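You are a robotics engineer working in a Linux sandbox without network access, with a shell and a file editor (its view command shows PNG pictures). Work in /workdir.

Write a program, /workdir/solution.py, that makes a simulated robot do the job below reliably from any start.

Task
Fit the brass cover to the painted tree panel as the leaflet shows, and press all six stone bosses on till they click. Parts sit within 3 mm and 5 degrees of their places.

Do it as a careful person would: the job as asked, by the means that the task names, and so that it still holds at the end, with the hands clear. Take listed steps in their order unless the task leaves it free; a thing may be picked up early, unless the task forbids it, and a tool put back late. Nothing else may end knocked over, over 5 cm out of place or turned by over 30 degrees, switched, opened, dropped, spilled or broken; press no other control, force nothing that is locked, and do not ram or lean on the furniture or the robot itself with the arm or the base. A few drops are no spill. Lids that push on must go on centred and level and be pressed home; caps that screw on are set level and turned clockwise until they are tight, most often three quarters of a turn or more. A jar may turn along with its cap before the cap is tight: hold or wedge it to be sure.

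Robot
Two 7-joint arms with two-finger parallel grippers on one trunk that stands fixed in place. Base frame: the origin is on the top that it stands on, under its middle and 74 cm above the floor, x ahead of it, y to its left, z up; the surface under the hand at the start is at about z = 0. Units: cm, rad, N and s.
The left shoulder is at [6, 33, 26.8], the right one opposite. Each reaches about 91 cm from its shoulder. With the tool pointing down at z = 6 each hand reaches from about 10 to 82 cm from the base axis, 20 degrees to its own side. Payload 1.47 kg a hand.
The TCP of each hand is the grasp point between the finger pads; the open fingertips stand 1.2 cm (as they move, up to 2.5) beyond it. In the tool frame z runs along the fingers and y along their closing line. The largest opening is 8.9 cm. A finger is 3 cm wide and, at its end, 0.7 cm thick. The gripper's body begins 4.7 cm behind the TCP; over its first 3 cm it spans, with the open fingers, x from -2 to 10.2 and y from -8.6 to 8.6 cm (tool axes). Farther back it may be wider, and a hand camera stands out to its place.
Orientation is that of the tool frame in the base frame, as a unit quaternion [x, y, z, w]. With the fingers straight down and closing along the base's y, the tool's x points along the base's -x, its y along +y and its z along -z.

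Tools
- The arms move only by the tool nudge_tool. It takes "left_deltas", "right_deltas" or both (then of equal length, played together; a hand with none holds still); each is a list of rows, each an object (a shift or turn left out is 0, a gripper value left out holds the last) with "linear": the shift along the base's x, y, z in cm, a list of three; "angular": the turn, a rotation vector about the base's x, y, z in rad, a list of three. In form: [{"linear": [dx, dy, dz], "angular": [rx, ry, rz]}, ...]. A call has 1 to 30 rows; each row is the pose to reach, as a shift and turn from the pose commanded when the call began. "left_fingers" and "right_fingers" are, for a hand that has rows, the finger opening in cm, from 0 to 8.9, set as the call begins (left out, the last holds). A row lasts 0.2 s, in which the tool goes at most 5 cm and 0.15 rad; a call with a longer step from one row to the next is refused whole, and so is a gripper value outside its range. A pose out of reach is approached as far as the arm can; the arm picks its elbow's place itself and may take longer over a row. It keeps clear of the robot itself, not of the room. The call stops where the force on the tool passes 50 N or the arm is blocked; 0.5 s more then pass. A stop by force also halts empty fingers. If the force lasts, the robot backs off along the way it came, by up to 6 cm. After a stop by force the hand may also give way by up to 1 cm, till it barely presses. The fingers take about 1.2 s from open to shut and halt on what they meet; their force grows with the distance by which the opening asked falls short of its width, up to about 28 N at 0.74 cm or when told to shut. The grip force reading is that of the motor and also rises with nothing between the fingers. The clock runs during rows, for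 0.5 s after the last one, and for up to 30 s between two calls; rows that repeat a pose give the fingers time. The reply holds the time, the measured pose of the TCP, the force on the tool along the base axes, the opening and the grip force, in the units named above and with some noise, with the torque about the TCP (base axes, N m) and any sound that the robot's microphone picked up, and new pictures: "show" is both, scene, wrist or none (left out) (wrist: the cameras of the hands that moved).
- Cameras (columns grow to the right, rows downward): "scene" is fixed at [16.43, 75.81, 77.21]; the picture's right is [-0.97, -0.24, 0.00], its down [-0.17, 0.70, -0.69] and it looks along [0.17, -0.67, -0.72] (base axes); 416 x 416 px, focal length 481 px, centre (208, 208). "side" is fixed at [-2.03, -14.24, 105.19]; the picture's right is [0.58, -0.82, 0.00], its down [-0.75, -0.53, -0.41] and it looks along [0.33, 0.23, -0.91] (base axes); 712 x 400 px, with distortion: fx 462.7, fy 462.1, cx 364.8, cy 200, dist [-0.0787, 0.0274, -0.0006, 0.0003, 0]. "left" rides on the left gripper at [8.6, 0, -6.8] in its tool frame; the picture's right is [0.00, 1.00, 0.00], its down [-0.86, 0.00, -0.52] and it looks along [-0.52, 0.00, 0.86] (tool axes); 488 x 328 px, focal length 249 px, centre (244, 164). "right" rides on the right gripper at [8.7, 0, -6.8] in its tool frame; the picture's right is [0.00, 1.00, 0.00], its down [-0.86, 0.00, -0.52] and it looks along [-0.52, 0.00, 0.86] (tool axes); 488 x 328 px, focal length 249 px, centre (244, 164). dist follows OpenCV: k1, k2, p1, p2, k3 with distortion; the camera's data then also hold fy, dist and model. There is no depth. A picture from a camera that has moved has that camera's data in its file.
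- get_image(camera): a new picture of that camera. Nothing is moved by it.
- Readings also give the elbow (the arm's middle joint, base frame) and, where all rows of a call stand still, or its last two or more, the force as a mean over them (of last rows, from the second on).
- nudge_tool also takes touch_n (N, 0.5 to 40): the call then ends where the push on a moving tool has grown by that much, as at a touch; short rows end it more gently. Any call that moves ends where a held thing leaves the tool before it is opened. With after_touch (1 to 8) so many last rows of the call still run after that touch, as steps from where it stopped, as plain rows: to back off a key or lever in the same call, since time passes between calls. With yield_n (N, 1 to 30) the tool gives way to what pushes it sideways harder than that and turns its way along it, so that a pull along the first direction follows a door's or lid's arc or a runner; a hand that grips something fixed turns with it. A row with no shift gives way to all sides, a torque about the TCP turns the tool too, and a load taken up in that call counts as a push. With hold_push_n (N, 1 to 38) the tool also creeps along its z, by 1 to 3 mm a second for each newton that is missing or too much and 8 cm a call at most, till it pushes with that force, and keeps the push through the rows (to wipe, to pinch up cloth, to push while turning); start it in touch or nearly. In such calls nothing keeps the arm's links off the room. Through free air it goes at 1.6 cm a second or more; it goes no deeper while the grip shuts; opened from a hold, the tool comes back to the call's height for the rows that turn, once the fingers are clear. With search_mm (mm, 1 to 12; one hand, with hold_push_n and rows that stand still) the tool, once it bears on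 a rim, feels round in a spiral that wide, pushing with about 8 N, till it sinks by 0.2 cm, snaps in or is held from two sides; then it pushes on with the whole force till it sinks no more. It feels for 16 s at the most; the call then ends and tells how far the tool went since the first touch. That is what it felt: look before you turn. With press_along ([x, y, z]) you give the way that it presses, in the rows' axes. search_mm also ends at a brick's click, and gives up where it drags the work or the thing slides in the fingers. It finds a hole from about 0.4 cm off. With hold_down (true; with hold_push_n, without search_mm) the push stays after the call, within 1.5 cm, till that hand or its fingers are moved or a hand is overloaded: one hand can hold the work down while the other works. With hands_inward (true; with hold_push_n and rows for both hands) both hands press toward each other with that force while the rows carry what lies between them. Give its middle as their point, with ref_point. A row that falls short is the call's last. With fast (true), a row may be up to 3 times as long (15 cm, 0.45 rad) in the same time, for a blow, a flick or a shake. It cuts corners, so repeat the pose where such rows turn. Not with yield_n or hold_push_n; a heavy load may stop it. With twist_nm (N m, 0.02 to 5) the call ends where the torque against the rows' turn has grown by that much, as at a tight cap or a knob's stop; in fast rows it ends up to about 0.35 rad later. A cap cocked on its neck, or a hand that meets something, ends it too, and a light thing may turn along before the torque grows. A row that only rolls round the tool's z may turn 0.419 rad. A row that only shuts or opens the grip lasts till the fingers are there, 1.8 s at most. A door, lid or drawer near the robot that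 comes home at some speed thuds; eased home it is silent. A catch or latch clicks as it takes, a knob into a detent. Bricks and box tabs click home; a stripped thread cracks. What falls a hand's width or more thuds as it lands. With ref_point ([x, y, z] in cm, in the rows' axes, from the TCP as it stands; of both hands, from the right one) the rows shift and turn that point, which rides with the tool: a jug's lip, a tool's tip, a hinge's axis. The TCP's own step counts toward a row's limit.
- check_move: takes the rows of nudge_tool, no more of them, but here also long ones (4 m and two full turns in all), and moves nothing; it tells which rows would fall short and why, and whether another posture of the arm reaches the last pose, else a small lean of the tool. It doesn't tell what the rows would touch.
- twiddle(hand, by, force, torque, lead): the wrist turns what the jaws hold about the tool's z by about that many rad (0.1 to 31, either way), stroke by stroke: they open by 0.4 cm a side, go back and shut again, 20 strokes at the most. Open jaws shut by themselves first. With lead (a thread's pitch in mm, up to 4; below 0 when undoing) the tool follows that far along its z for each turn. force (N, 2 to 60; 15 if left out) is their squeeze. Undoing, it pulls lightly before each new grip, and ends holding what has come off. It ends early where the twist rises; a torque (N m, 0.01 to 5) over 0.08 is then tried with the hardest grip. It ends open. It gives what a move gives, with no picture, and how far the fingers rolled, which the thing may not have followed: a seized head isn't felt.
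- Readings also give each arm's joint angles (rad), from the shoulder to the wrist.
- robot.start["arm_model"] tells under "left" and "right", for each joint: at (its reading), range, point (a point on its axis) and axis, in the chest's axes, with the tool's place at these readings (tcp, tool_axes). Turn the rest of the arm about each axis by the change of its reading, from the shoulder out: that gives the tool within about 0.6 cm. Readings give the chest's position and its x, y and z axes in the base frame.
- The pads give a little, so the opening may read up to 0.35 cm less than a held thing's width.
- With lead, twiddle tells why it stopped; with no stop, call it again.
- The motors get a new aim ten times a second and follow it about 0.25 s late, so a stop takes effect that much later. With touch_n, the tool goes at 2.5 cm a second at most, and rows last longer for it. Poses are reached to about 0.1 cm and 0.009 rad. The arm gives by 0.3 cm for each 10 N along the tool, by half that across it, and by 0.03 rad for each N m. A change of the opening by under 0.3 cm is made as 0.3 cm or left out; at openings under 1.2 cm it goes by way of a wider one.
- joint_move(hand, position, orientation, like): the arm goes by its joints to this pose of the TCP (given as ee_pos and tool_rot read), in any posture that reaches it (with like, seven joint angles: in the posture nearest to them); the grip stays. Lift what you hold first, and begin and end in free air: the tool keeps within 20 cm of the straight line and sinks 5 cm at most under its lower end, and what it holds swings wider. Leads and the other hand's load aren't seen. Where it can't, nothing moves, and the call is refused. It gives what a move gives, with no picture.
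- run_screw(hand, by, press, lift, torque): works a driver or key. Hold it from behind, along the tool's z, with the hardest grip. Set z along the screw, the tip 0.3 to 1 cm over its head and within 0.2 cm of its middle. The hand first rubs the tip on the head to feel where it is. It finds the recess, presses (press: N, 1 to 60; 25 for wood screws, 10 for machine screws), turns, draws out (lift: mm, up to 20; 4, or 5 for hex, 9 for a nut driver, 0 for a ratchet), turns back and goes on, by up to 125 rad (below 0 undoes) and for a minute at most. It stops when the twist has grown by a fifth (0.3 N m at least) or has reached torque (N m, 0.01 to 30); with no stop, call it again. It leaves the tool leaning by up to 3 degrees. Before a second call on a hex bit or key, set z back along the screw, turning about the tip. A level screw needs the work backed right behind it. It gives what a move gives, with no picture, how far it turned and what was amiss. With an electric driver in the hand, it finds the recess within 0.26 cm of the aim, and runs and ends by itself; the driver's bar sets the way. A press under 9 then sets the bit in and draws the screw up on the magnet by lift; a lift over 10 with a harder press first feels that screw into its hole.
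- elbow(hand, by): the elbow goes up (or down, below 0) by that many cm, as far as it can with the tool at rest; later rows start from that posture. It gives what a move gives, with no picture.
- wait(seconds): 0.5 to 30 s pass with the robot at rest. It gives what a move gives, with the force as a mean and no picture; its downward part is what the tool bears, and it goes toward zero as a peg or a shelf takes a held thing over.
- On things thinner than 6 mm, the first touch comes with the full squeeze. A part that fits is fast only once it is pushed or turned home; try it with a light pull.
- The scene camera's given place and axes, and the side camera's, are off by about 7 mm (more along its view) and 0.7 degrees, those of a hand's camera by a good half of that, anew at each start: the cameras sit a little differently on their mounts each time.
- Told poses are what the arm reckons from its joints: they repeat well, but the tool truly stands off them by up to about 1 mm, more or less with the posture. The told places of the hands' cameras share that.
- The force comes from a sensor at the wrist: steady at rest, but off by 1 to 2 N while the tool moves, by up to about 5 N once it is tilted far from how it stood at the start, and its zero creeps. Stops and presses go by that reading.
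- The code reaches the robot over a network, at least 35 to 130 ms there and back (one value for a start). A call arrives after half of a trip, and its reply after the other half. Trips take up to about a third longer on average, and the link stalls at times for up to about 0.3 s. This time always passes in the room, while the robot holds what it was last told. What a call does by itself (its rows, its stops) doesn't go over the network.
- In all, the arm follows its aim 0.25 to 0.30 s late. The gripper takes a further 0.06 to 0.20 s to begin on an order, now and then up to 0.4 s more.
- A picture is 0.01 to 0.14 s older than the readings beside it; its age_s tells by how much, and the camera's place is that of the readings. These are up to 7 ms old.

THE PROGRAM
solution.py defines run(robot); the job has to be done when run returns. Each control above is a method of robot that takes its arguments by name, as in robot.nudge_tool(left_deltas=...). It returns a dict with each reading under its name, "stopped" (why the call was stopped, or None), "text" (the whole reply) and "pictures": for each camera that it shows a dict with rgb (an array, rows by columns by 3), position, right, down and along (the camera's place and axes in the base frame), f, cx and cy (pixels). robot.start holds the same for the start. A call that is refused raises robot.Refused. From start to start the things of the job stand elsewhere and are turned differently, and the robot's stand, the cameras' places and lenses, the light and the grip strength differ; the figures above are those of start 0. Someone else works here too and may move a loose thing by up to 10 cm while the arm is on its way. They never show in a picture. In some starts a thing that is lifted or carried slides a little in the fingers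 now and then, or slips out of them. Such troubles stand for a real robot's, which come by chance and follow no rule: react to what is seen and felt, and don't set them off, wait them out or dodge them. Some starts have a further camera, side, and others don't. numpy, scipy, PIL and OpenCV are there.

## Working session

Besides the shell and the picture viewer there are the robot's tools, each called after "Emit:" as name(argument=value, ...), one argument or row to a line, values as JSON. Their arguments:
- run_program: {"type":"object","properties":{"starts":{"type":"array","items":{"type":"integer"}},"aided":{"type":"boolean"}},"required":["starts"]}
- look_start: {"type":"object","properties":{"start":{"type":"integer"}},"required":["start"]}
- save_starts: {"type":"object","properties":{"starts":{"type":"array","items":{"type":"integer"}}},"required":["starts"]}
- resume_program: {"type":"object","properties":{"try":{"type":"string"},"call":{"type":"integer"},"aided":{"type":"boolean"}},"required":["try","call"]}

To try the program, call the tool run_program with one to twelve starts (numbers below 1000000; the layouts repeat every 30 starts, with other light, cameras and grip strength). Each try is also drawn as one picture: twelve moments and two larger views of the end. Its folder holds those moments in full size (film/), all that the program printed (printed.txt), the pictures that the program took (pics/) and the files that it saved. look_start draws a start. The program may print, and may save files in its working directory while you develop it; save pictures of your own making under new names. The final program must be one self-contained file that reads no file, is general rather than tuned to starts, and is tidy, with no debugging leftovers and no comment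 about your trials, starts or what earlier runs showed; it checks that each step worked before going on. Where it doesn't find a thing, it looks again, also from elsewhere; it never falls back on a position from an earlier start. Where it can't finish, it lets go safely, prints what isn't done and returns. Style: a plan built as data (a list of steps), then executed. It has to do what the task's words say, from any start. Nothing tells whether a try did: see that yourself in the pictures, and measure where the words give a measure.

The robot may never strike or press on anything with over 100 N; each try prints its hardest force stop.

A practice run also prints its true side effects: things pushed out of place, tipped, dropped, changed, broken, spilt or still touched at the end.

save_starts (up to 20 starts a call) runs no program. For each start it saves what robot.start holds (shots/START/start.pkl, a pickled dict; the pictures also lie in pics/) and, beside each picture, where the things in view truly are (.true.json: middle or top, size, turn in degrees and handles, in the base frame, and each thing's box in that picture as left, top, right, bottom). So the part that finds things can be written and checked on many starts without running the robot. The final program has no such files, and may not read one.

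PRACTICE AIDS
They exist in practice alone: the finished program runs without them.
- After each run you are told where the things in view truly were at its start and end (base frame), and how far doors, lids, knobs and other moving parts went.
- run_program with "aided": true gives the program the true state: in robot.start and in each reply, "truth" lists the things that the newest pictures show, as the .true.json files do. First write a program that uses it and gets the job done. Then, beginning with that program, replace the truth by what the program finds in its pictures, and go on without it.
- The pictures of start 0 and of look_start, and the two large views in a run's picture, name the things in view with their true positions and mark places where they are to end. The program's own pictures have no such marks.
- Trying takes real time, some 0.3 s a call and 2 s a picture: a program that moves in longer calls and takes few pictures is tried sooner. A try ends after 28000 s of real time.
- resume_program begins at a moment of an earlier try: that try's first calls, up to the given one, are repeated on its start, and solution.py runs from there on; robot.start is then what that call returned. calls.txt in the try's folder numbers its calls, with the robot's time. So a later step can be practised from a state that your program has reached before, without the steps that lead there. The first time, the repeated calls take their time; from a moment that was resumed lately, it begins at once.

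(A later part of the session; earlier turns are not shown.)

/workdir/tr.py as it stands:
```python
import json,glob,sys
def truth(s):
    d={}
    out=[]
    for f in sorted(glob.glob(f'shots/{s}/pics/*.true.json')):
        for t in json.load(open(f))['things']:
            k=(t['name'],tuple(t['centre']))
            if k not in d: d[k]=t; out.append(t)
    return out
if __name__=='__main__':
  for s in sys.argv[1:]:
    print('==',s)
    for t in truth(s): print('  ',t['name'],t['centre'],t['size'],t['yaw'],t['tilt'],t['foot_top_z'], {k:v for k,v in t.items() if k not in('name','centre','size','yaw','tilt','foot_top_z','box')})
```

View /workdir/v.png

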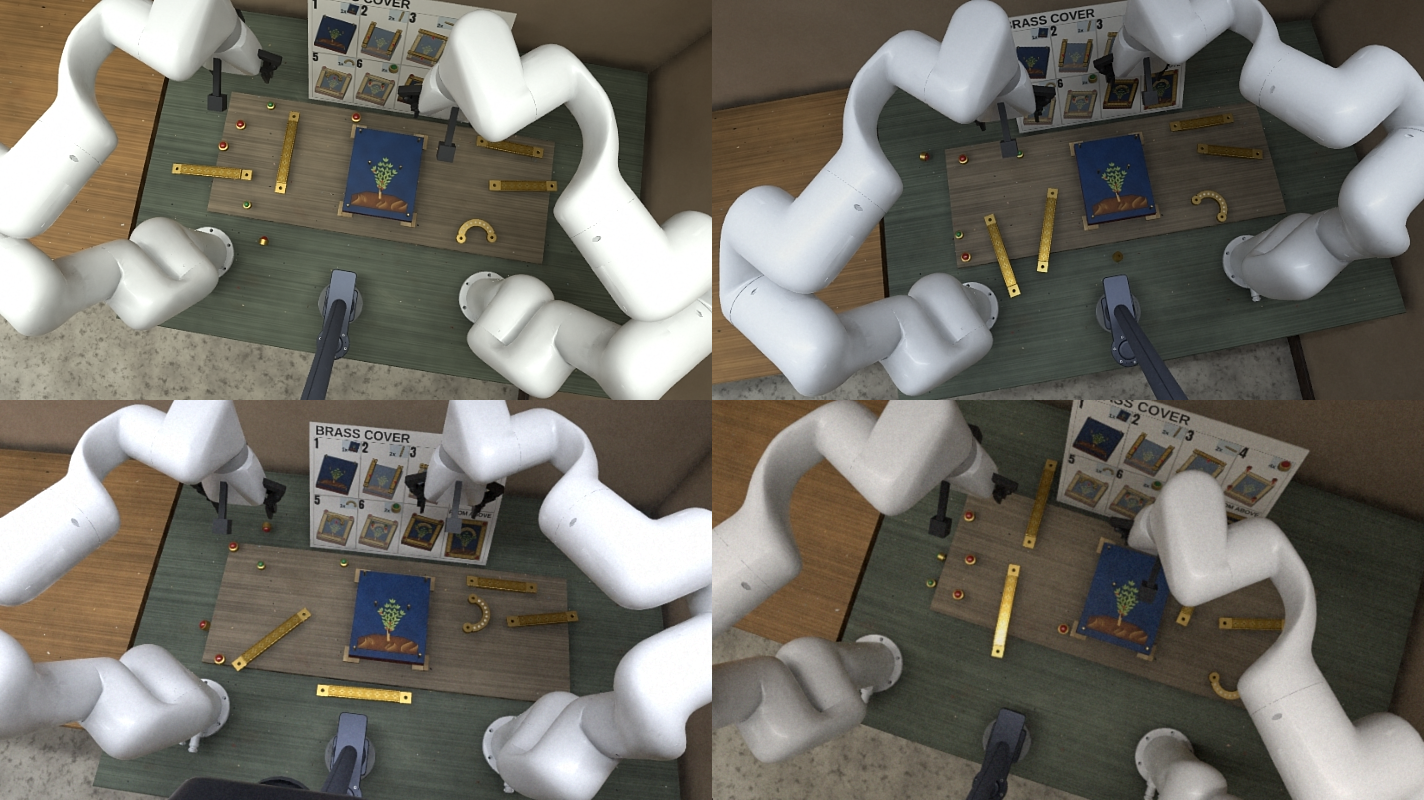

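View /workdir/runs/003_start10/film.png

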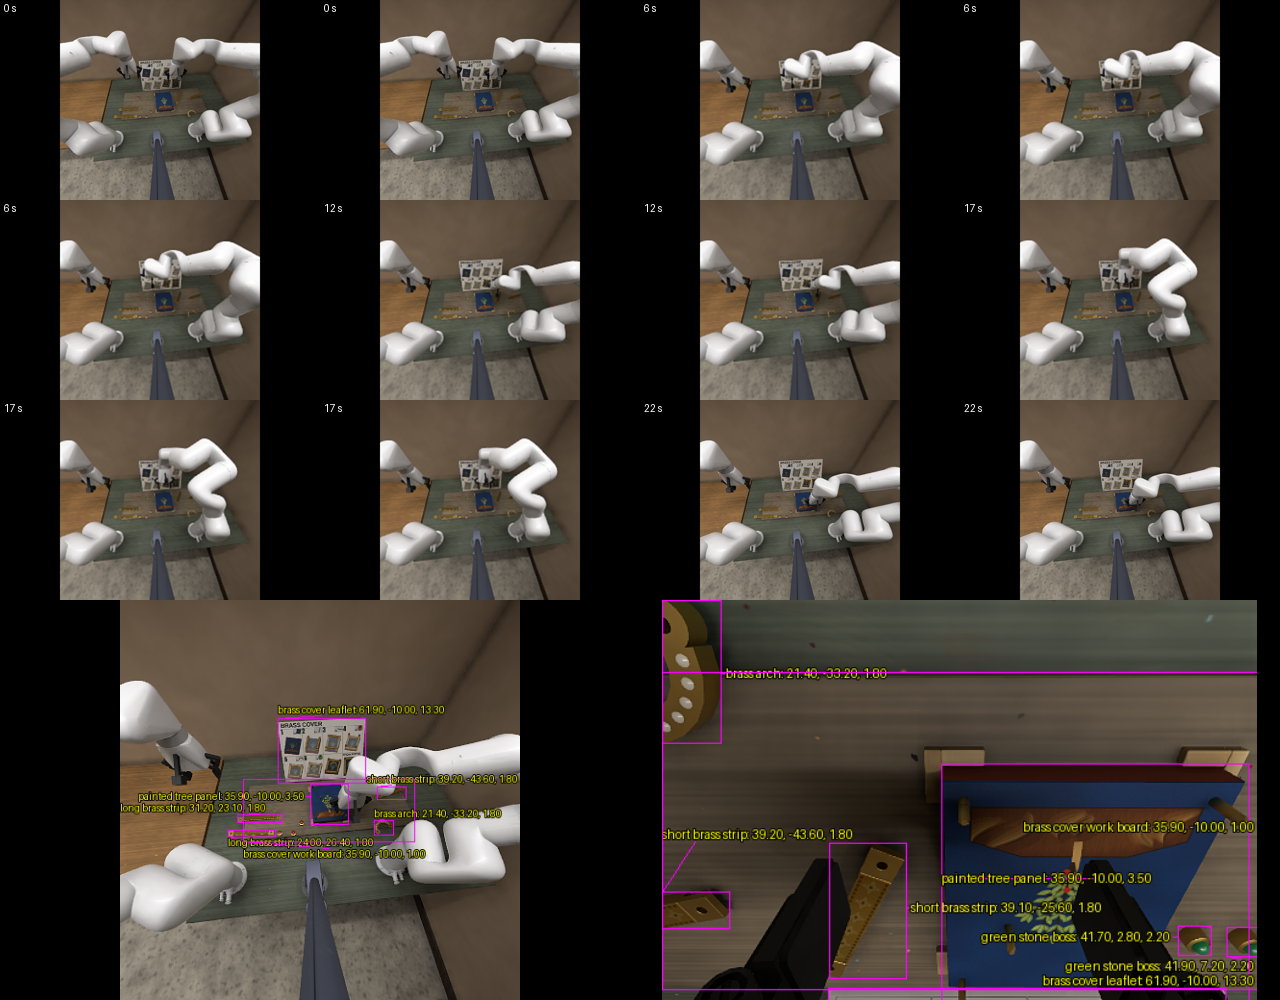

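```bash
cd /workdir; cat > dev/base.py <<'E'
import numpy as np, cv2, pickle, math, time
from scipy.spatial.transform import Rotation as Rot
DOWN = np.diag([-1.,1.,-1.])
SH={'left':np.array([6,33.]),'right':np.array([6,-33.])}
def rz(a): return Rot.from_rotvec([0,0,a]).as_matrix()
def ry(a): return Rot.from_rotvec([0,a,0]).as_matrix()
def rx(a): return Rot.from_rotvec([a,0,0]).as_matrix()
def wrap(a): return (a+np.pi)%(2*np.pi)-np.pi
def ori(yaw=0,pitch=0):
    return rz(math.radians(yaw))@ry(-math.radians(pitch))@DOWN
def split(R):
    q=Rot.from_matrix(R@DOWN).as_quat(); yaw=wrap(2*math.atan2(q[2],q[3]))
    return yaw,Rot.from_matrix(R@DOWN@rz(-yaw)).as_rotvec()
def azim(h,p): d=p[:2]-SH[h]; return math.atan2(d[1],d[0])
class X:
    def __init__(s,robot):
        s.r=robot; s.last=robot.start; s.shots=[]
    def meas(s,h):
        return np.array(s.last[h+'_ee_pos'],float),Rot.from_quat(s.last[h+'_tool_rot']).as_matrix()
    def path(s,h,p,R,step,astep):
        p0,R0=s.meas(h); p=np.array(p,float)
        y0,t0=split(R0); y1,t1=split(R)
        q7=s.last[h+'_joint angles'][6]*(1 if h=='left' else -1)
        a0,a1=azim(h,p0),azim(h,p)
        tw0=q7+wrap(y0-a0-np.pi-q7); tw1=wrap(y1-a1-np.pi)
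        dy=tw1-tw0+a1-a0
        if abs(wrap(dy))<0.3 and abs(tw0+wrap(dy)-(a1-a0))<3.3: dy=wrap(dy)
        n=max(1,int(math.ceil(max(np.linalg.norm(p-p0)/step,(np.hypot(dy,np.linalg.norm(t1-t0))*1.1)/astep))))
        return [(p0+(p-p0)*u,Rot.from_rotvec(t0+(t1-t0)*u).as_matrix()@rz(y0+dy*u)@DOWN) for u in np.arange(1,n+1)/n]
    def go(s,h,p,R=None,fingers=None,step=4.5,astep=0.14,hold=0,**k):
        if R is None: R=s.meas(h)[1]
        P=s.path(h,p,R,step,astep); P+=[P[-1]]*hold
        p0,R0=s.meas(h)
        for i in range(0,len(P),30):
            rows=[{'linear':(a-p0).tolist(),'angular':Rot.from_matrix(b@R0.T).as_rotvec().tolist()} for a,b in P[i:i+30]]
            kw={h+'_deltas':rows}
            if fingers is not None: kw[h+'_fingers']=fingers
            s.last=s.r.nudge_tool(**kw,**k)
            p0,R0=P[min(i+29,len(P)-1)]
            if s.last['stopped']: break
        m=s.meas(h)
        e=np.linalg.norm(m[0]-p)
        print('go',h,np.round(p,2),'err',np.round(m[0]-p,2),np.round(Rot.from_matrix(m[1]@R.T).as_rotvec(),3),'q',s.last[h+'_joint angles'],'F',s.last[h+'_wrist_force'],'w',s.last[h+'_gripper_width'],s.last['stopped'] or '')
        return s.last
    def shot(s,h,tag=''):
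        r=s.r.get_image(camera=h)
        s.shots.append(dict(tag=tag,hand=h,pic=r['pictures'][h],pose=s.meas(h),truth=r.get('truth'),width=s.last[h+'_gripper_width']))
        return r
    def save(s,name='shots.pkl'):
        pickle.dump(s.shots,open(name,'wb'))
    def look(s,h,target,dist,yaw=0,pitch=0,tag=''):
        R=ori(yaw,pitch)
        cam=np.array(target)-R@np.array([-0.516,0,0.856])*dist
        p=cam-R@np.array([8.6,0,-6.8])
        s.go(h,p,R,hold=1); return s.shot(h,tag)
E
cat dev/base.py > solution.py; cat >> solution.py <<'E'
def run(robot):
    t=time.time()
    x=X(robot)
    P=np.array([35.9,-10,3.2])
    x.go('left',[30,35,30],ori(100))
    x.go('right',[32,-20,30],ori(-90))
    h='right'
    for yaw,pitch,d in ((-90,0,26),(-90,-31,24),(-135,0,26),(180,0,26),(180,-31,26),(135,-10,26),(90,0,26),(90,-31,26)):
        x.look(h,P,d,yaw,pitch,'cal')
    A=[21.4,-33.2,1.8]
    x.go(h,[30,-25,20],ori(-90))
    x.look(h,A,17,-90,-31,'arch')
    x.look(h,A,17,-90,0,'arch')
    x.look(h,A,17,180,0,'arch')
    x.look(h,A,17,90,0,'arch')
    S=[39.1,-25.6,1.8]
    x.look(h,S,17,63+30,-31,'short')
    x.look(h,S,19,63,15,'short')
    x.go(h,[30,-40,25],ori(-90))
    h='left'
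    for yaw,pitch,d in ((90,0,26),(90,-31,24),(135,0,26),(180,0,26),(180,-31,26),(-135,-10,26),(-100,0,26)):
        x.look(h,P,d,yaw,pitch,'cal')
    x.look(h,[27,-3,4.5],16,90,15,'pin')
    x.look(h,[42,5,2.2],16,90,15,'green')
    x.look(h,[43.4,15.8,2.2],16,90,15,'red')
    x.look(h,[43.4,15.8,2.2],14,90,-31,'red')
    x.look(h,[31.2,23.1,1.8],19,180,15,'long')
    x.look(h,[31.2,23.1,1.8],19,180,-31,'long')
    for w in (8.9,6,4,3,2.2,1.5,0):
        x.go(h,[36,10,7],ori(180),fingers=w,hold=8)
        x.shot(h,'fing')
        x.go(h,[36,10,1],ori(180),step=0.2,touch_n=3)
        print(w,x.last['text'])
        x.last=robot.wait(seconds=0.5); print(x.meas(h)[0],x.last[h+'_wrist_force'])
        x.go(h,[36,10,7],ori(180))
    x.save()
    print('real',time.time()-t)
E
```

```text
(no output)
```

Emit:
run_program(
  starts=[10],
  aided=true,
)

```text
start 10: the program ran to its end; ended at 151 s after 93 calls; force stops 0; side effects: none; picture: runs/004_start10/film.png
truly, at the start (base frame, cm): long brass strip middle [24.0, 26.4, 1.8], turned 86.0 degrees; long brass strip middle [31.2, 23.1, 1.8], turned -91.0 degrees; short brass strip middle [39.1, -25.6, 1.8], turned -27.0 degrees; short brass strip middle [39.2, -43.6, 1.8], turned 104.0 degrees; brass arch middle [21.4, -33.2, 1.8], turned -70.0 degrees; red stone boss middle [43.4, 15.8, 2.2], turned -26.0 degrees; red stone boss middle [26.5, 3.6, 2.2], turned 62.0 degrees; red stone boss middle [21.8, 7.4, 2.2], turned 45.0 degrees; red stone boss middle [22.6, 13.6, 2.2], turned 101.0 degrees; green stone boss middle [41.7, 2.8, 2.2], turned 34.0 degrees; green stone boss middle [41.9, 7.2, 2.2], turned 116.0 degrees; painted tree panel middle [35.9, -10.0, 3.5], turned -90.0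 degrees; brass cover leaflet middle [61.9, -10.0, 13.3], turned -90.0 degrees; brass cover work board middle [35.9, -10.0, 1.0], turned -90.0 degrees
truly, at the end (base frame, cm): long brass strip middle [24.0, 26.4, 1.8], turned 86.0 degrees; long brass strip middle [31.2, 23.1, 1.8], turned -91.0 degrees; short brass strip middle [39.1, -25.6, 1.8], turned -27.0 degrees; short brass strip middle [39.2, -43.6, 1.8], turned 104.0 degrees; brass arch middle [21.4, -33.2, 1.8], turned -70.0 degrees; red stone boss middle [43.4, 15.8, 2.2], turned -26.0 degrees; red stone boss middle [26.5, 3.6, 2.2], turned 62.0 degrees; red stone boss middle [21.8, 7.4, 2.2], turned 45.0 degrees; red stone boss middle [22.6, 13.6, 2.2], turned 101.0 degrees; green stone boss middle [41.7, 2.8, 2.2], turned 34.0 degrees; green stone boss middle [41.9, 7.2, 2.2], turned 116.0 degrees; painted tree panel middle [35.9, -10.0, 3.5], turned -90.0 degrees; brass cover work board middle [35.9, -10.0, 1.0], turned -90.0 degrees; brass cover leaflet middle [61.9, -10.0, 13.3], turned -90.0 degrees
 [29.98, -40.02, 25.02]
right_tool_rot: [0.709, 0.705, 0.001, -0.001]
right_wrist_force: [-0.6, -0.2, 0.1]
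right_wrist_torque: [0.04, -0.1, -0.01]
right_gripper_width: 8.88
right_grip_force: 0.0
right_joint angles: [0.911, -1.272, -0.74, 2.566, -0.705, 1.707, -1.031]
right_elbow: [-7.7, -56.39, 39.11]
left joints allow a turn about the tool's z of: [4.538, -2.269]
chest position: [-0.01, -0.01, 26.8]
chest axes: [[1.0, 0.0, 0.0], [0.0, 1.0, 0.0], [0.0, 0.0, 1.0]]
head pan, tilt: [-0.108, 1.009]
stopped in row 19 (left hand): the force on the tool changed by as much as was asked; the commanded pose now lies on the row's line, as far along as the tool got
[35.98  9.99  3.75] [-0.2, 0.1, 0.4]
go left [36 10  7] err [ 0.02  0.02 -0.03] [ 0.     0.004 -0.002] q [2.218, -0.869, -1.559, 2.478, -1.079, 1.044, 1.421] F [0.4, -0.3, -0.3] w 1.49 
go left [36 10  7] err [ 0.05  0.02 -0.05] [0.    0.004 0.006] q [2.218, -0.867, -1.56, 2.478, -1.079, 1.044, 1.429] F [0.0, -0.1, 0.0] w 0.0 
go left [36 10  1] err [ 0.01 -0.04  2.65] [-0.    -0.004 -0.002] q [2.295, -0.876, -1.688, 2.484, -1.178, 0.974, 1.473] F [-0.3, -0.1, 0.6] w 0.0 stopped in row 19 (left hand): the force on the tool changed by as much as was asked; the commanded pose now lies on the row's line, as far along as the tool got
0 time: 148.9
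left_ee_pos: [36.01, 9.96, 3.65]
left_tool_rot: [1.0, -0.001, 0.002, 0.0]
left_wrist_force: [-0.3, -0.1, 0.6]
left_wrist_torque: [0.02, -0.01, 0.01]
left_gripper_width: 0.0
left_grip_force: 22.7
left_joint angles: [2.295, -0.876, -1.688, 2.484, -1.178, 0.974, 1.473]
left_elbow: [25.11, 46.71, 45.09]
right_ee_pos: [29.98, -40.02, 25.02]
right_tool_rot: [0.709, 0.705, 0.001, -0.001]
right_wrist_force: [-0.6, -0.1, 0.1]
right_wrist_torque: [0.02, -0.09, -0.01]
right_gripper_width: 8.88
right_grip_force: 0.0
right_joint angles: [0.911, -1.272, -0.738, 2.566, -0.705, 1.707, -1.031]
right_elbow: [-7.7, -56.39, 39.11]
left joints allow a turn about the tool's z of: [4.538, -2.094]
chest position: [-0.01, -0.01, 26.8]
chest axes: [[1.0, 0.0, 0.0], [0.0, 1.0, 0.0], [0.0, 0.0, 1.0]]
head pan, tilt: [-0.108, 1.009]
stopped in row 19 (left hand): the force on the tool changed by as much as was asked; the commanded pose now lies on the row's line, as far along as the tool got
[36.02  9.98  3.65] [-0.1, -0.1, 0.4]
go left [36 10  7] err [-0.09 -0.01 -0.02] [-0.002  0.002  0.   ] q [2.217, -0.86, -1.559, 2.484, -1.075, 1.033, 1.424] F [0.0, -0.2, 0.0] w 0.0 
real 131.76845407485962
```

```bash
cd /workdir; grep -E '^go|^\[' runs/004_start10/printed.txt | cut -c1-175 | head -64; python3 - <<'E'
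import pickle,cv2,numpy as np
S=pickle.load(open('runs/004_start10/shots.pkl','rb'))
def sel(tags): return [s for s in S if s['tag'] in tags]
ims=[]
for s in sel(['arch','short','pin','green','red','long']):
    im=s['pic']['rgb'][:,:,::-1]
    im=(255*(im/255.)**0.7).astype(np.uint8)
    ims.append(cv2.resize(im[64:264,124:364],None,fx=2,fy=2,interpolation=cv2.INTER_CUBIC))
cv2.imwrite('v.png',np.vstack([np.hstack(ims[i:i+4]) for i in (0,4,8)]))
E
```

```text
go left [30 35 30] err [-0.02 -0.04 -0.05] [-0.004 -0.005 -0.   ] q [0.154, -0.86, -0.157, 2.51, -0.115, 1.482, -1.337] F [0.0, -0.2, -0.2] w 8.88 
go right [ 32 -20  30] err [-0.02 -0.01  0.02] [ 0.    -0.003 -0.003] q [0.941, -0.709, -0.346, 2.402, -0.227, 1.419, -0.859] F [0.0, 0.1, -0.1] w 8.88 
go right [35.9  -5.18 18.66] err [-0.03 -0.01 -0.03] [-0.     0.003  0.006] q [1.07, -0.161, -0.311, 2.332, -0.056, 0.965, -0.782] F [-0.1, 0.1, -0.1] w 8.88 
go right [ 35.9  -13.84  16.93] err [0.03 0.04 0.  ] [0.    0.006 0.   ] q [1.073, -0.571, -0.756, 2.751, 0.211, 0.639, -1.361] F [-0.5, -0.3, -0.3] w 8.88 
go right [39.31 -6.59 18.66] err [-0.05 -0.03  0.01] [-0.003 -0.003 -0.001] q [0.939, -0.105, -0.26, 2.278, -0.038, 0.963, -0.082] F [-0.6, 0.0, 0.2] w 8.88 
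go right [ 40.72 -10.    18.66] err [ 0.06 -0.02 -0.04] [0.    0.    0.002] q [0.834, -0.129, -0.244, 2.304, -0.038, 0.963, 0.614] F [-0.1, 0.2, -0.4] w 8.88 
go right [ 32.07 -10.    18.93] err [0.   0.   0.05] [ 0.001 -0.002 -0.002] q [0.766, -0.611, 0.14, 2.831, -0.579, 0.646, 1.318] F [0.4, 0.1, 0.5] w 8.88 
go right [ 37.36 -11.46  19.26] err [0.03 0.01 0.05] [0.    0.005 0.004] q [0.658, -0.269, 0.028, 2.433, -0.199, 0.97, 1.58] F [-0.1, 0.7, 0.0] w 8.88 
go right [ 35.9  -14.82  18.66] err [ 0.   -0.   -0.02] [ 0.001 -0.001 -0.006] q [0.572, -0.358, -0.024, 2.524, -0.01, 0.974, 2.131] F [0.0, 1.1, -0.4] w 8.88 
go right [35.9  -6.17 18.93] err [-0.03 -0.01 -0.07] [-0.006 -0.001  0.006] q [0.681, 0.157, 0.255, 1.977, -0.356, 1.477, 2.625] F [0.2, 0.1, 0.0] w 8.88 
go right [ 30 -25  20] err [-0.02  0.   -0.06] [-0.004 -0.001 -0.   ] q [0.831, -0.857, -0.44, 2.749, -0.356, 1.222, -0.913] F [-0.2, 0.0, -0.7] w 8.88 
go right [ 21.4  -37.05   8.53] err [-0.03  0.04  0.13] [ 0.004  0.    -0.006] q [0.176, -1.251, -1.3, 2.998, -0.693, 1.312, -1.684] F [0.0, 0.1, -0.2] w 8.88 
go right [ 21.4  -33.03   9.55] err [ 0.04 -1.88 -0.48] [ 0.24  -0.001 -0.   ] q [0.187, -1.412, -0.981, 3.161, -0.742, 1.356, -1.414] F [0.1, -0.2, 0.4] w 8.88 
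go right [ 21.57 -33.2    9.55] err [-0.13 -1.72 -0.48] [ 0.191 -0.189  1.562] q [0.187, -1.41, -0.983, 3.161, -0.742, 1.356, -1.415] F [0.0, -0.1, 0.6] w 8.88 
go right [ 21.4  -33.37   9.55] err [ 0.04 -1.55 -0.48] [-2.000e-03  3.800e-01 -3.119e+00] q [0.187, -1.41, -0.983, 3.161, -0.742, 1.356, -1.415] F [0.1, 0.0, 0.7] w 8.88 
go right [ 38.9  -21.76   8.53] err [-0.01  0.03  0.08] [-0.002  0.006 -0.004] q [0.517, 0.061, 0.07, 2.442, -0.55, 1.019, 2.491] F [-0.2, 0.5, -0.4] w 8.88 
go right [ 37.46 -28.82  10.63] err [ 0.06  0.02 -0.03] [-0.    -0.004 -0.   ] q [0.471, -0.436, -0.494, 2.868, 0.058, 0.539, 2.0] F [-0.4, -0.1, 0.1] w 8.88 
go right [ 30 -40  25] err [-0.04  0.    0.02] [ 0.003  0.    -0.003] q [0.915, -1.276, -0.74, 2.566, -0.707, 1.709, -1.031] F [-0.2, 0.8, -0.2] w 8.88 
go left [ 35.9  -14.82  18.66] err [-0.04 -0.01  0.02] [0.008 0.003 0.003] q [0.585, 0.396, 0.506, 1.696, -0.211, 1.114, -0.415] F [0.1, -0.3, 0.1] w 8.88 
go left [35.9  -6.16 16.93] err [0.12 0.06 0.04] [-0.003 -0.004 -0.003] q [0.255, -0.042, 0.585, 2.393, 0.843, 0.511, -1.424] F [-0.1, -0.2, -0.2] w 8.88 
go left [ 39.31 -13.41  18.66] err [-0.05 -0.07 -0.01] [-0.002 -0.004  0.006] q [0.571, 0.405, 0.45, 1.674, -0.195, 1.103, 0.297] F [0.0, -0.1, 0.0] w 8.88 
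go left [ 40.72 -10.    18.66] err [ 0.    0.   -0.04] [-0.004  0.002 -0.004] q [0.6, 0.325, 0.33, 1.768, -0.113, 1.068, 0.965] F [0.0, -0.3, 0.1] w 8.88 
go left [ 32.07 -10.    18.93] err [-0.01  0.02  0.09] [-0.005  0.001  0.005] q [0.831, 0.044, 0.367, 2.203, -0.735, 0.826, 1.693] F [-0.1, -0.5, 0.1] w 8.88 
go left [37.36 -8.54 19.26] err [ 0.01 -0.01 -0.08] [ 0.003  0.002 -0.004] q [0.73, 0.237, 0.286, 1.857, -0.262, 1.114, 1.915] F [-0.1, -0.3, 0.0] w 8.88 
go left [36.74 -5.26 18.66] err [-0.05 -0.01  0.06] [-0.001  0.002 -0.002] q [0.67, 0.112, 0.232, 2.032, -0.03, 1.0, 2.311] F [0.0, -0.4, 0.0] w 8.88 
go left [27.   -4.45 11.25] err [ 0.04  0.02 -0.05] [-0.001  0.003 -0.002] q [0.621, 0.227, 0.511, 2.117, -0.244, 1.082, -0.295] F [-0.1, -0.3, 0.1] w 8.88 
go left [42.    3.55  8.95] err [ 0.04  0.05 -0.02] [-0.002 -0.002  0.003] q [0.429, 0.323, 0.354, 2.051, -0.353, 1.002, -0.565] F [-0.1, -0.1, 0.0] w 8.88 
go left [43.4  14.35  8.95] err [-0.06  0.04  0.01] [-0.001 -0.003  0.002] q [0.276, 0.148, 0.286, 2.286, -0.342, 0.881, -0.764] F [0.0, -0.1, 0.1] w 8.88 
go left [43.4  19.65  5.93] err [ 0.   -0.08  0.06] [-0.    -0.    -0.001] q [-0.061, 0.099, 0.211, 2.527, 0.935, 0.66, -2.224] F [0.0, -0.4, 0.2] w 8.88 
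go left [34.81 23.1  10.63] err [ 0.06 -0.04  0.01] [-0.004  0.001 -0.001] q [-0.056, -0.169, 0.339, 2.564, 0.154, 0.997, 0.169] F [0.1, -0.1, 0.1] w 8.88 
go left [27.36 23.1  10.53] err [ 1.36 -0.04 -0.04] [-0.004  0.155 -0.001] q [1.21, -1.356, -0.96, 3.159, -1.347, 1.23, 1.335] F [0.0, -0.3, 0.2] w 8.88 
go left [36 10  7] err [ 0.02  0.02 -0.07] [ 0.004 -0.     0.004] q [2.224, -0.925, -1.552, 2.473, -1.122, 1.093, 1.454] F [0.1, -0.2, 0.1] w 8.88 
go left [36 10  1] err [ 0.01 -0.03  1.42] [ 0.002 -0.     0.004] q [2.318, -0.934, -1.723, 2.475, -1.239, 0.998, 1.506] F [0.0, -0.2, 0.7] w 8.88 stopped in row 26 (left hand
[36.01  9.97  2.42] [0.0, -0.5, 0.5]
go left [36 10  7] err [-0.03  0.05 -0.03] [-0.    -0.002 -0.006] q [2.218, -0.902, -1.552, 2.478, -1.108, 1.072, 1.438] F [-0.1, -0.3, 0.0] w 8.88 
go left [36 10  7] err [-0.05  0.05 -0.04] [ 0.002 -0.    -0.006] q [2.218, -0.902, -1.552, 2.478, -1.108, 1.072, 1.438] F [0.1, -0.3, 0.0] w 6.01 
go left [36 10  1] err [ 0.01 -0.09  2.32] [0.    0.    0.004] q [2.302, -0.916, -1.693, 2.477, -1.208, 1.004, 1.492] F [-0.2, -0.1, 0.4] w 6.01 stopped in row 21 (left hand):
[36.01  9.92  3.32] [-0.1, -0.4, 0.4]
go left [36 10  7] err [-0.01  0.04  0.  ] [-0.    -0.002  0.004] q [2.215, -0.894, -1.552, 2.48, -1.101, 1.063, 1.442] F [0.1, -0.4, 0.1] w 6.01 
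go left [36 10  7] err [-0.02  0.04 -0.03] [ 0.002 -0.002 -0.006] q [2.218, -0.894, -1.553, 2.478, -1.101, 1.065, 1.433] F [0.0, -0.2, 0.0] w 3.99 
go left [36 10  1] err [ 0.04 -0.03  2.62] [-0.004  0.    -0.004] q [2.286, -0.911, -1.681, 2.482, -1.197, 0.998, 1.475] F [-0.1, -0.1, 0.5] w 3.99 stopped in row 19 (left han
[36.03  9.96  3.62] [0.0, 0.0, 0.4]
go left [36 10  7] err [-0.01  0.04 -0.04] [ 0.002 -0.002  0.006] q [2.218, -0.887, -1.555, 2.48, -1.096, 1.058, 1.44] F [0.1, -0.1, 0.0] w 3.99 
go left [36 10  7] err [ 0.02  0.05 -0.01] [ 0.002  0.008 -0.004] q [2.222, -0.89, -1.557, 2.473, -1.087, 1.065, 1.424] F [-0.2, 0.0, 0.0] w 3.0 
go left [36 10  1] err [ 0.04 -0.03  2.69] [ 0.002 -0.    -0.004] q [2.293, -0.897, -1.682, 2.478, -1.187, 0.997, 1.473] F [0.1, 0.2, 0.8] w 3.0 stopped in row 19 (left hand):
[36.03  9.97  3.69] [0.2, 0.0, 0.6]
go left [36 10  7] err [-0.07  0.07  0.03] [ 0.002 -0.002  0.006] q [2.215, -0.876, -1.552, 2.484, -1.089, 1.051, 1.438] F [-0.1, 0.0, 0.0] w 3.0 
go left [36 10  7] err [ 0.03 -0.04 -0.07] [-0.006  0.    -0.004] q [2.215, -0.881, -1.559, 2.482, -1.094, 1.044, 1.426] F [0.1, 0.0, 0.0] w 2.21 
go left [36 10  1] err [ 0.04 -0.06  2.74] [ 0.002 -0.    -0.004] q [2.295, -0.892, -1.682, 2.478, -1.182, 0.991, 1.471] F [0.0, 0.1, 0.7] w 2.21 stopped in row 19 (left hand)
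[36.04  9.94  3.74] [0.1, 0.0, 0.5]
go left [36 10  7] err [ 0.    0.05 -0.05] [0.    0.004 0.006] q [2.218, -0.873, -1.559, 2.48, -1.084, 1.045, 1.433] F [0.0, -0.1, -0.2] w 2.21 
go left [36 10  7] err [-0.07 -0.08  0.05] [-0.    -0.004 -0.002] q [2.218, -0.869, -1.553, 2.484, -1.087, 1.044, 1.431] F [0.1, -0.2, -0.1] w 1.49 
go left [36 10  1] err [-0.01 -0.01  2.75] [-0.    -0.004 -0.002] q [2.292, -0.885, -1.682, 2.484, -1.182, 0.984, 1.475] F [-0.2, 0.0, 0.6] w 1.49 stopped in row 19 (left hand
[35.98  9.99  3.75] [-0.2, 0.1, 0.4]
go left [36 10  7] err [ 0.02  0.02 -0.03] [ 0.     0.004 -0.002] q [2.218, -0.869, -1.559, 2.478, -1.079, 1.044, 1.421] F [0.4, -0.3, -0.3] w 1.49 
go left [36 10  7] err [ 0.05  0.02 -0.05] [0.    0.004 0.006] q [2.218, -0.867, -1.56, 2.478, -1.079, 1.044, 1.429] F [0.0, -0.1, 0.0] w 0.0 
go left [36 10  1] err [ 0.01 -0.04  2.65] [-0.    -0.004 -0.002] q [2.295, -0.876, -1.688, 2.484, -1.178, 0.974, 1.473] F [-0.3, -0.1, 0.6] w 0.0 stopped in row 19 (left hand
[36.02  9.98  3.65] [-0.1, -0.1, 0.4]
go left [36 10  7] err [-0.09 -0.01 -0.02] [-0.002  0.002  0.   ] q [2.217, -0.86, -1.559, 2.484, -1.075, 1.033, 1.424] F [0.0, -0.2, 0.0] w 0.0 
```

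View /workdir/v.png

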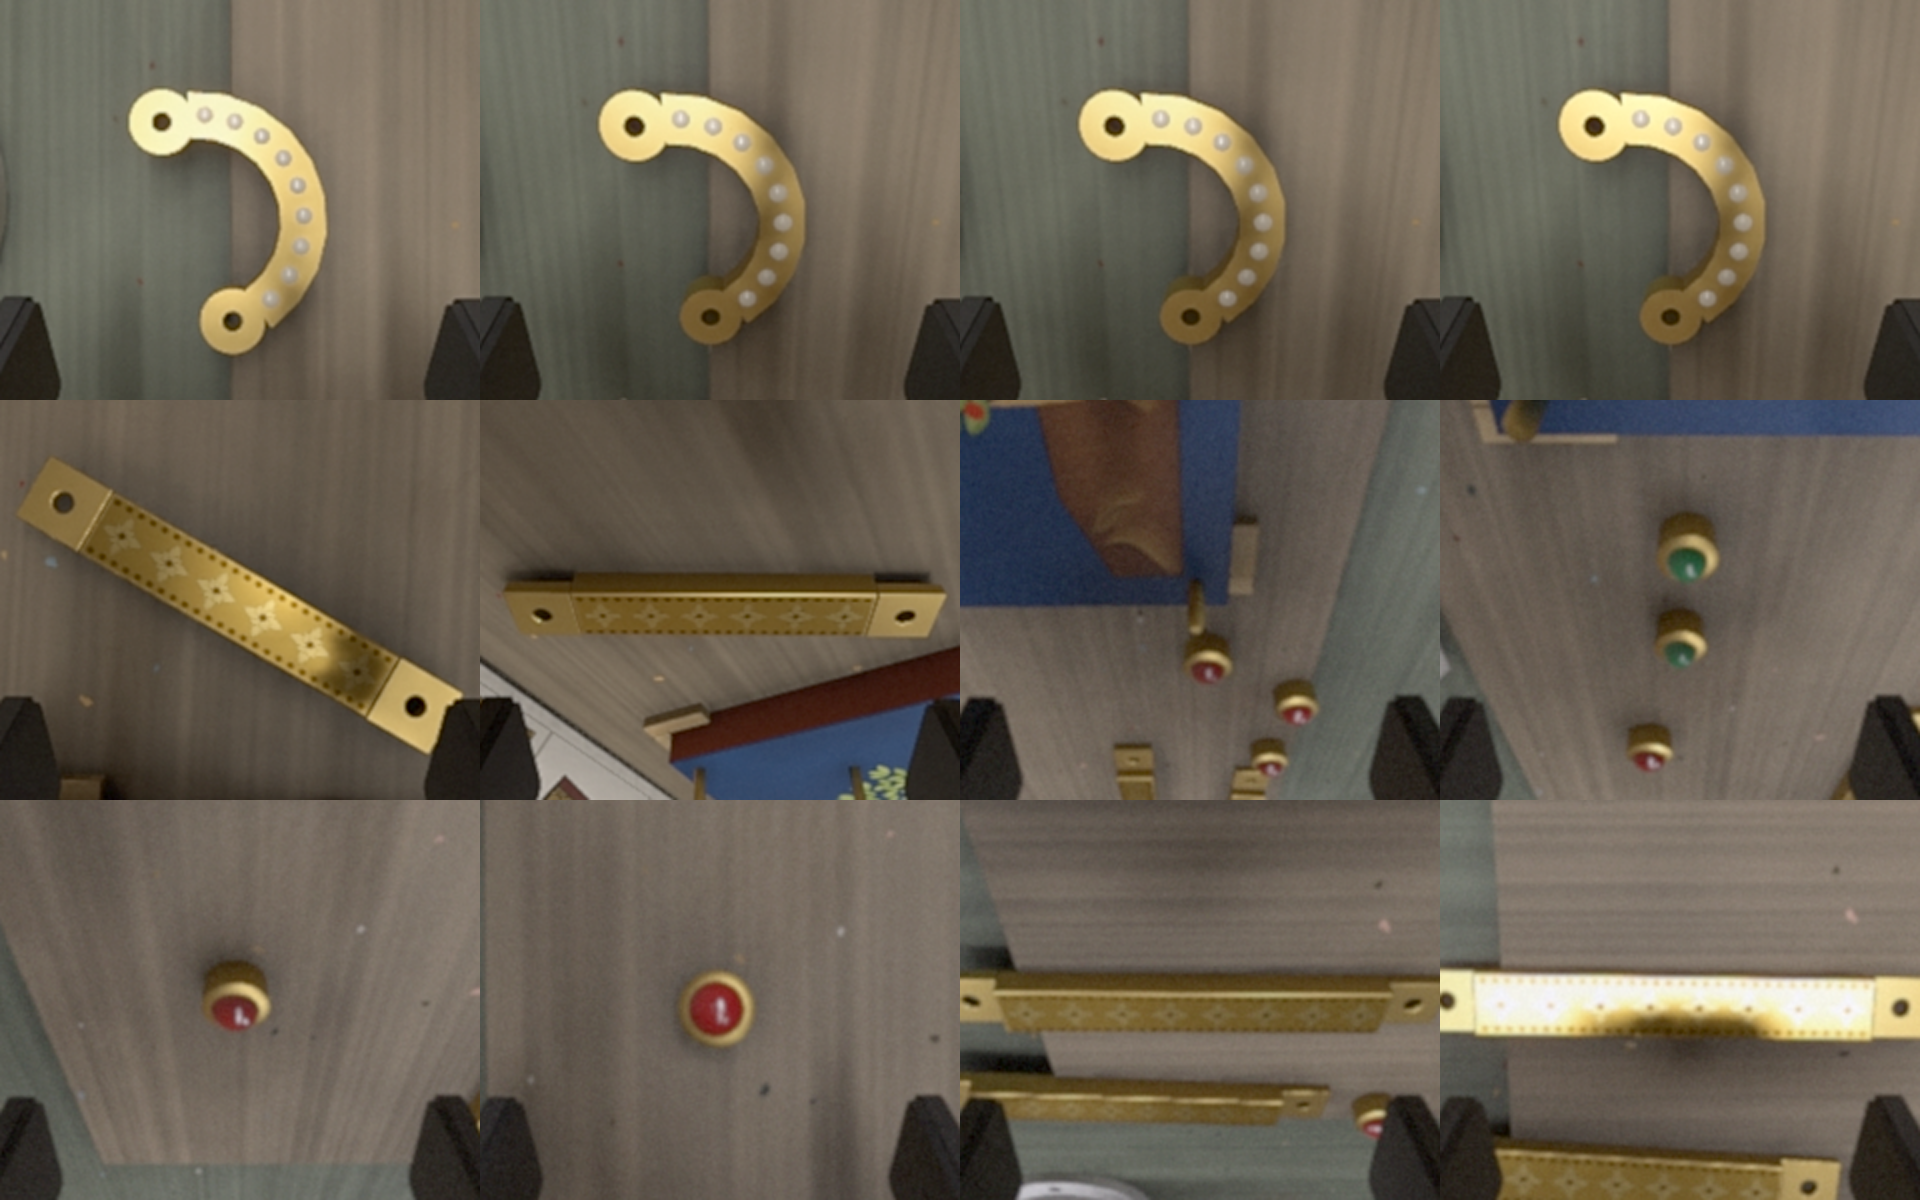

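```bash
cd /workdir
python3 - <<'E'
import pickle,cv2,numpy as np
S=pickle.load(open('runs/004_start10/shots.pkl','rb'))
ims=[]
for s in S:
    if s['tag']=='fing':
        im=s['pic']['rgb'][:,:,::-1]
        im=(255*(im/255.)**0.6).astype(np.uint8).copy()
        cv2.putText(im,str(s['width']),(5,20),0,0.7,(0,255,255),2)
        ims.append(im)
cv2.imwrite('v.png',np.vstack([np.hstack(ims[0:3]),np.hstack([ims[3],ims[4],ims[6]])]))
s=S[0]; p=s['pic']; print({k:v for k,v in p.items() if k!='rgb'})
for s in S[:3]+S[-3:]:
    p=s['pic']; t,R=s['pose']
    print(s['hand'],np.round(R.T@(p['position']-t),3),np.round(R.T@p['along'],4),np.round(R.T@p['right'],4))
E
```

```text
{'position': array([35.83,  3.51, 25.54]), 'right': array([ 1.    ,  0.0062, -0.0036]), 'down': array([ 0.0072, -0.8567,  0.5158]), 'along': array([ 2.000e-04, -5.158e-01, -8.567e-01]), 'f': 248.6, 'cx': 244.0, 'cy': 164.0, 'age_s': 0.034}
right [ 8.7  -0.01 -6.91] [-5.158e-01 -3.000e-04  8.567e-01] [5.e-04 1.e+00 8.e-04]
right [ 8.763  0.01  -6.856] [-5.17e-01 -7.00e-04  8.56e-01] [0.e+00 1.e+00 8.e-04]
right [ 8.693 -0.016 -6.917] [-5.165e-01 -2.000e-04  8.563e-01] [9.0000e-04 1.0001e+00 8.0000e-04]
left [ 8.669 -0.175 -6.681] [-5.175e-01  8.000e-04  8.557e-01] [ 8.e-04  1.e+00 -4.e-04]
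left [ 8.686 -0.167 -6.655] [-5.175e-01  1.000e-04  8.556e-01] [ 4.e-04  1.e+00 -1.e-04]
left [ 8.665 -0.198 -6.675] [-5.177e-01  1.000e-04  8.556e-01] [1.5e-03 1.0e+00 8.0e-04]
```

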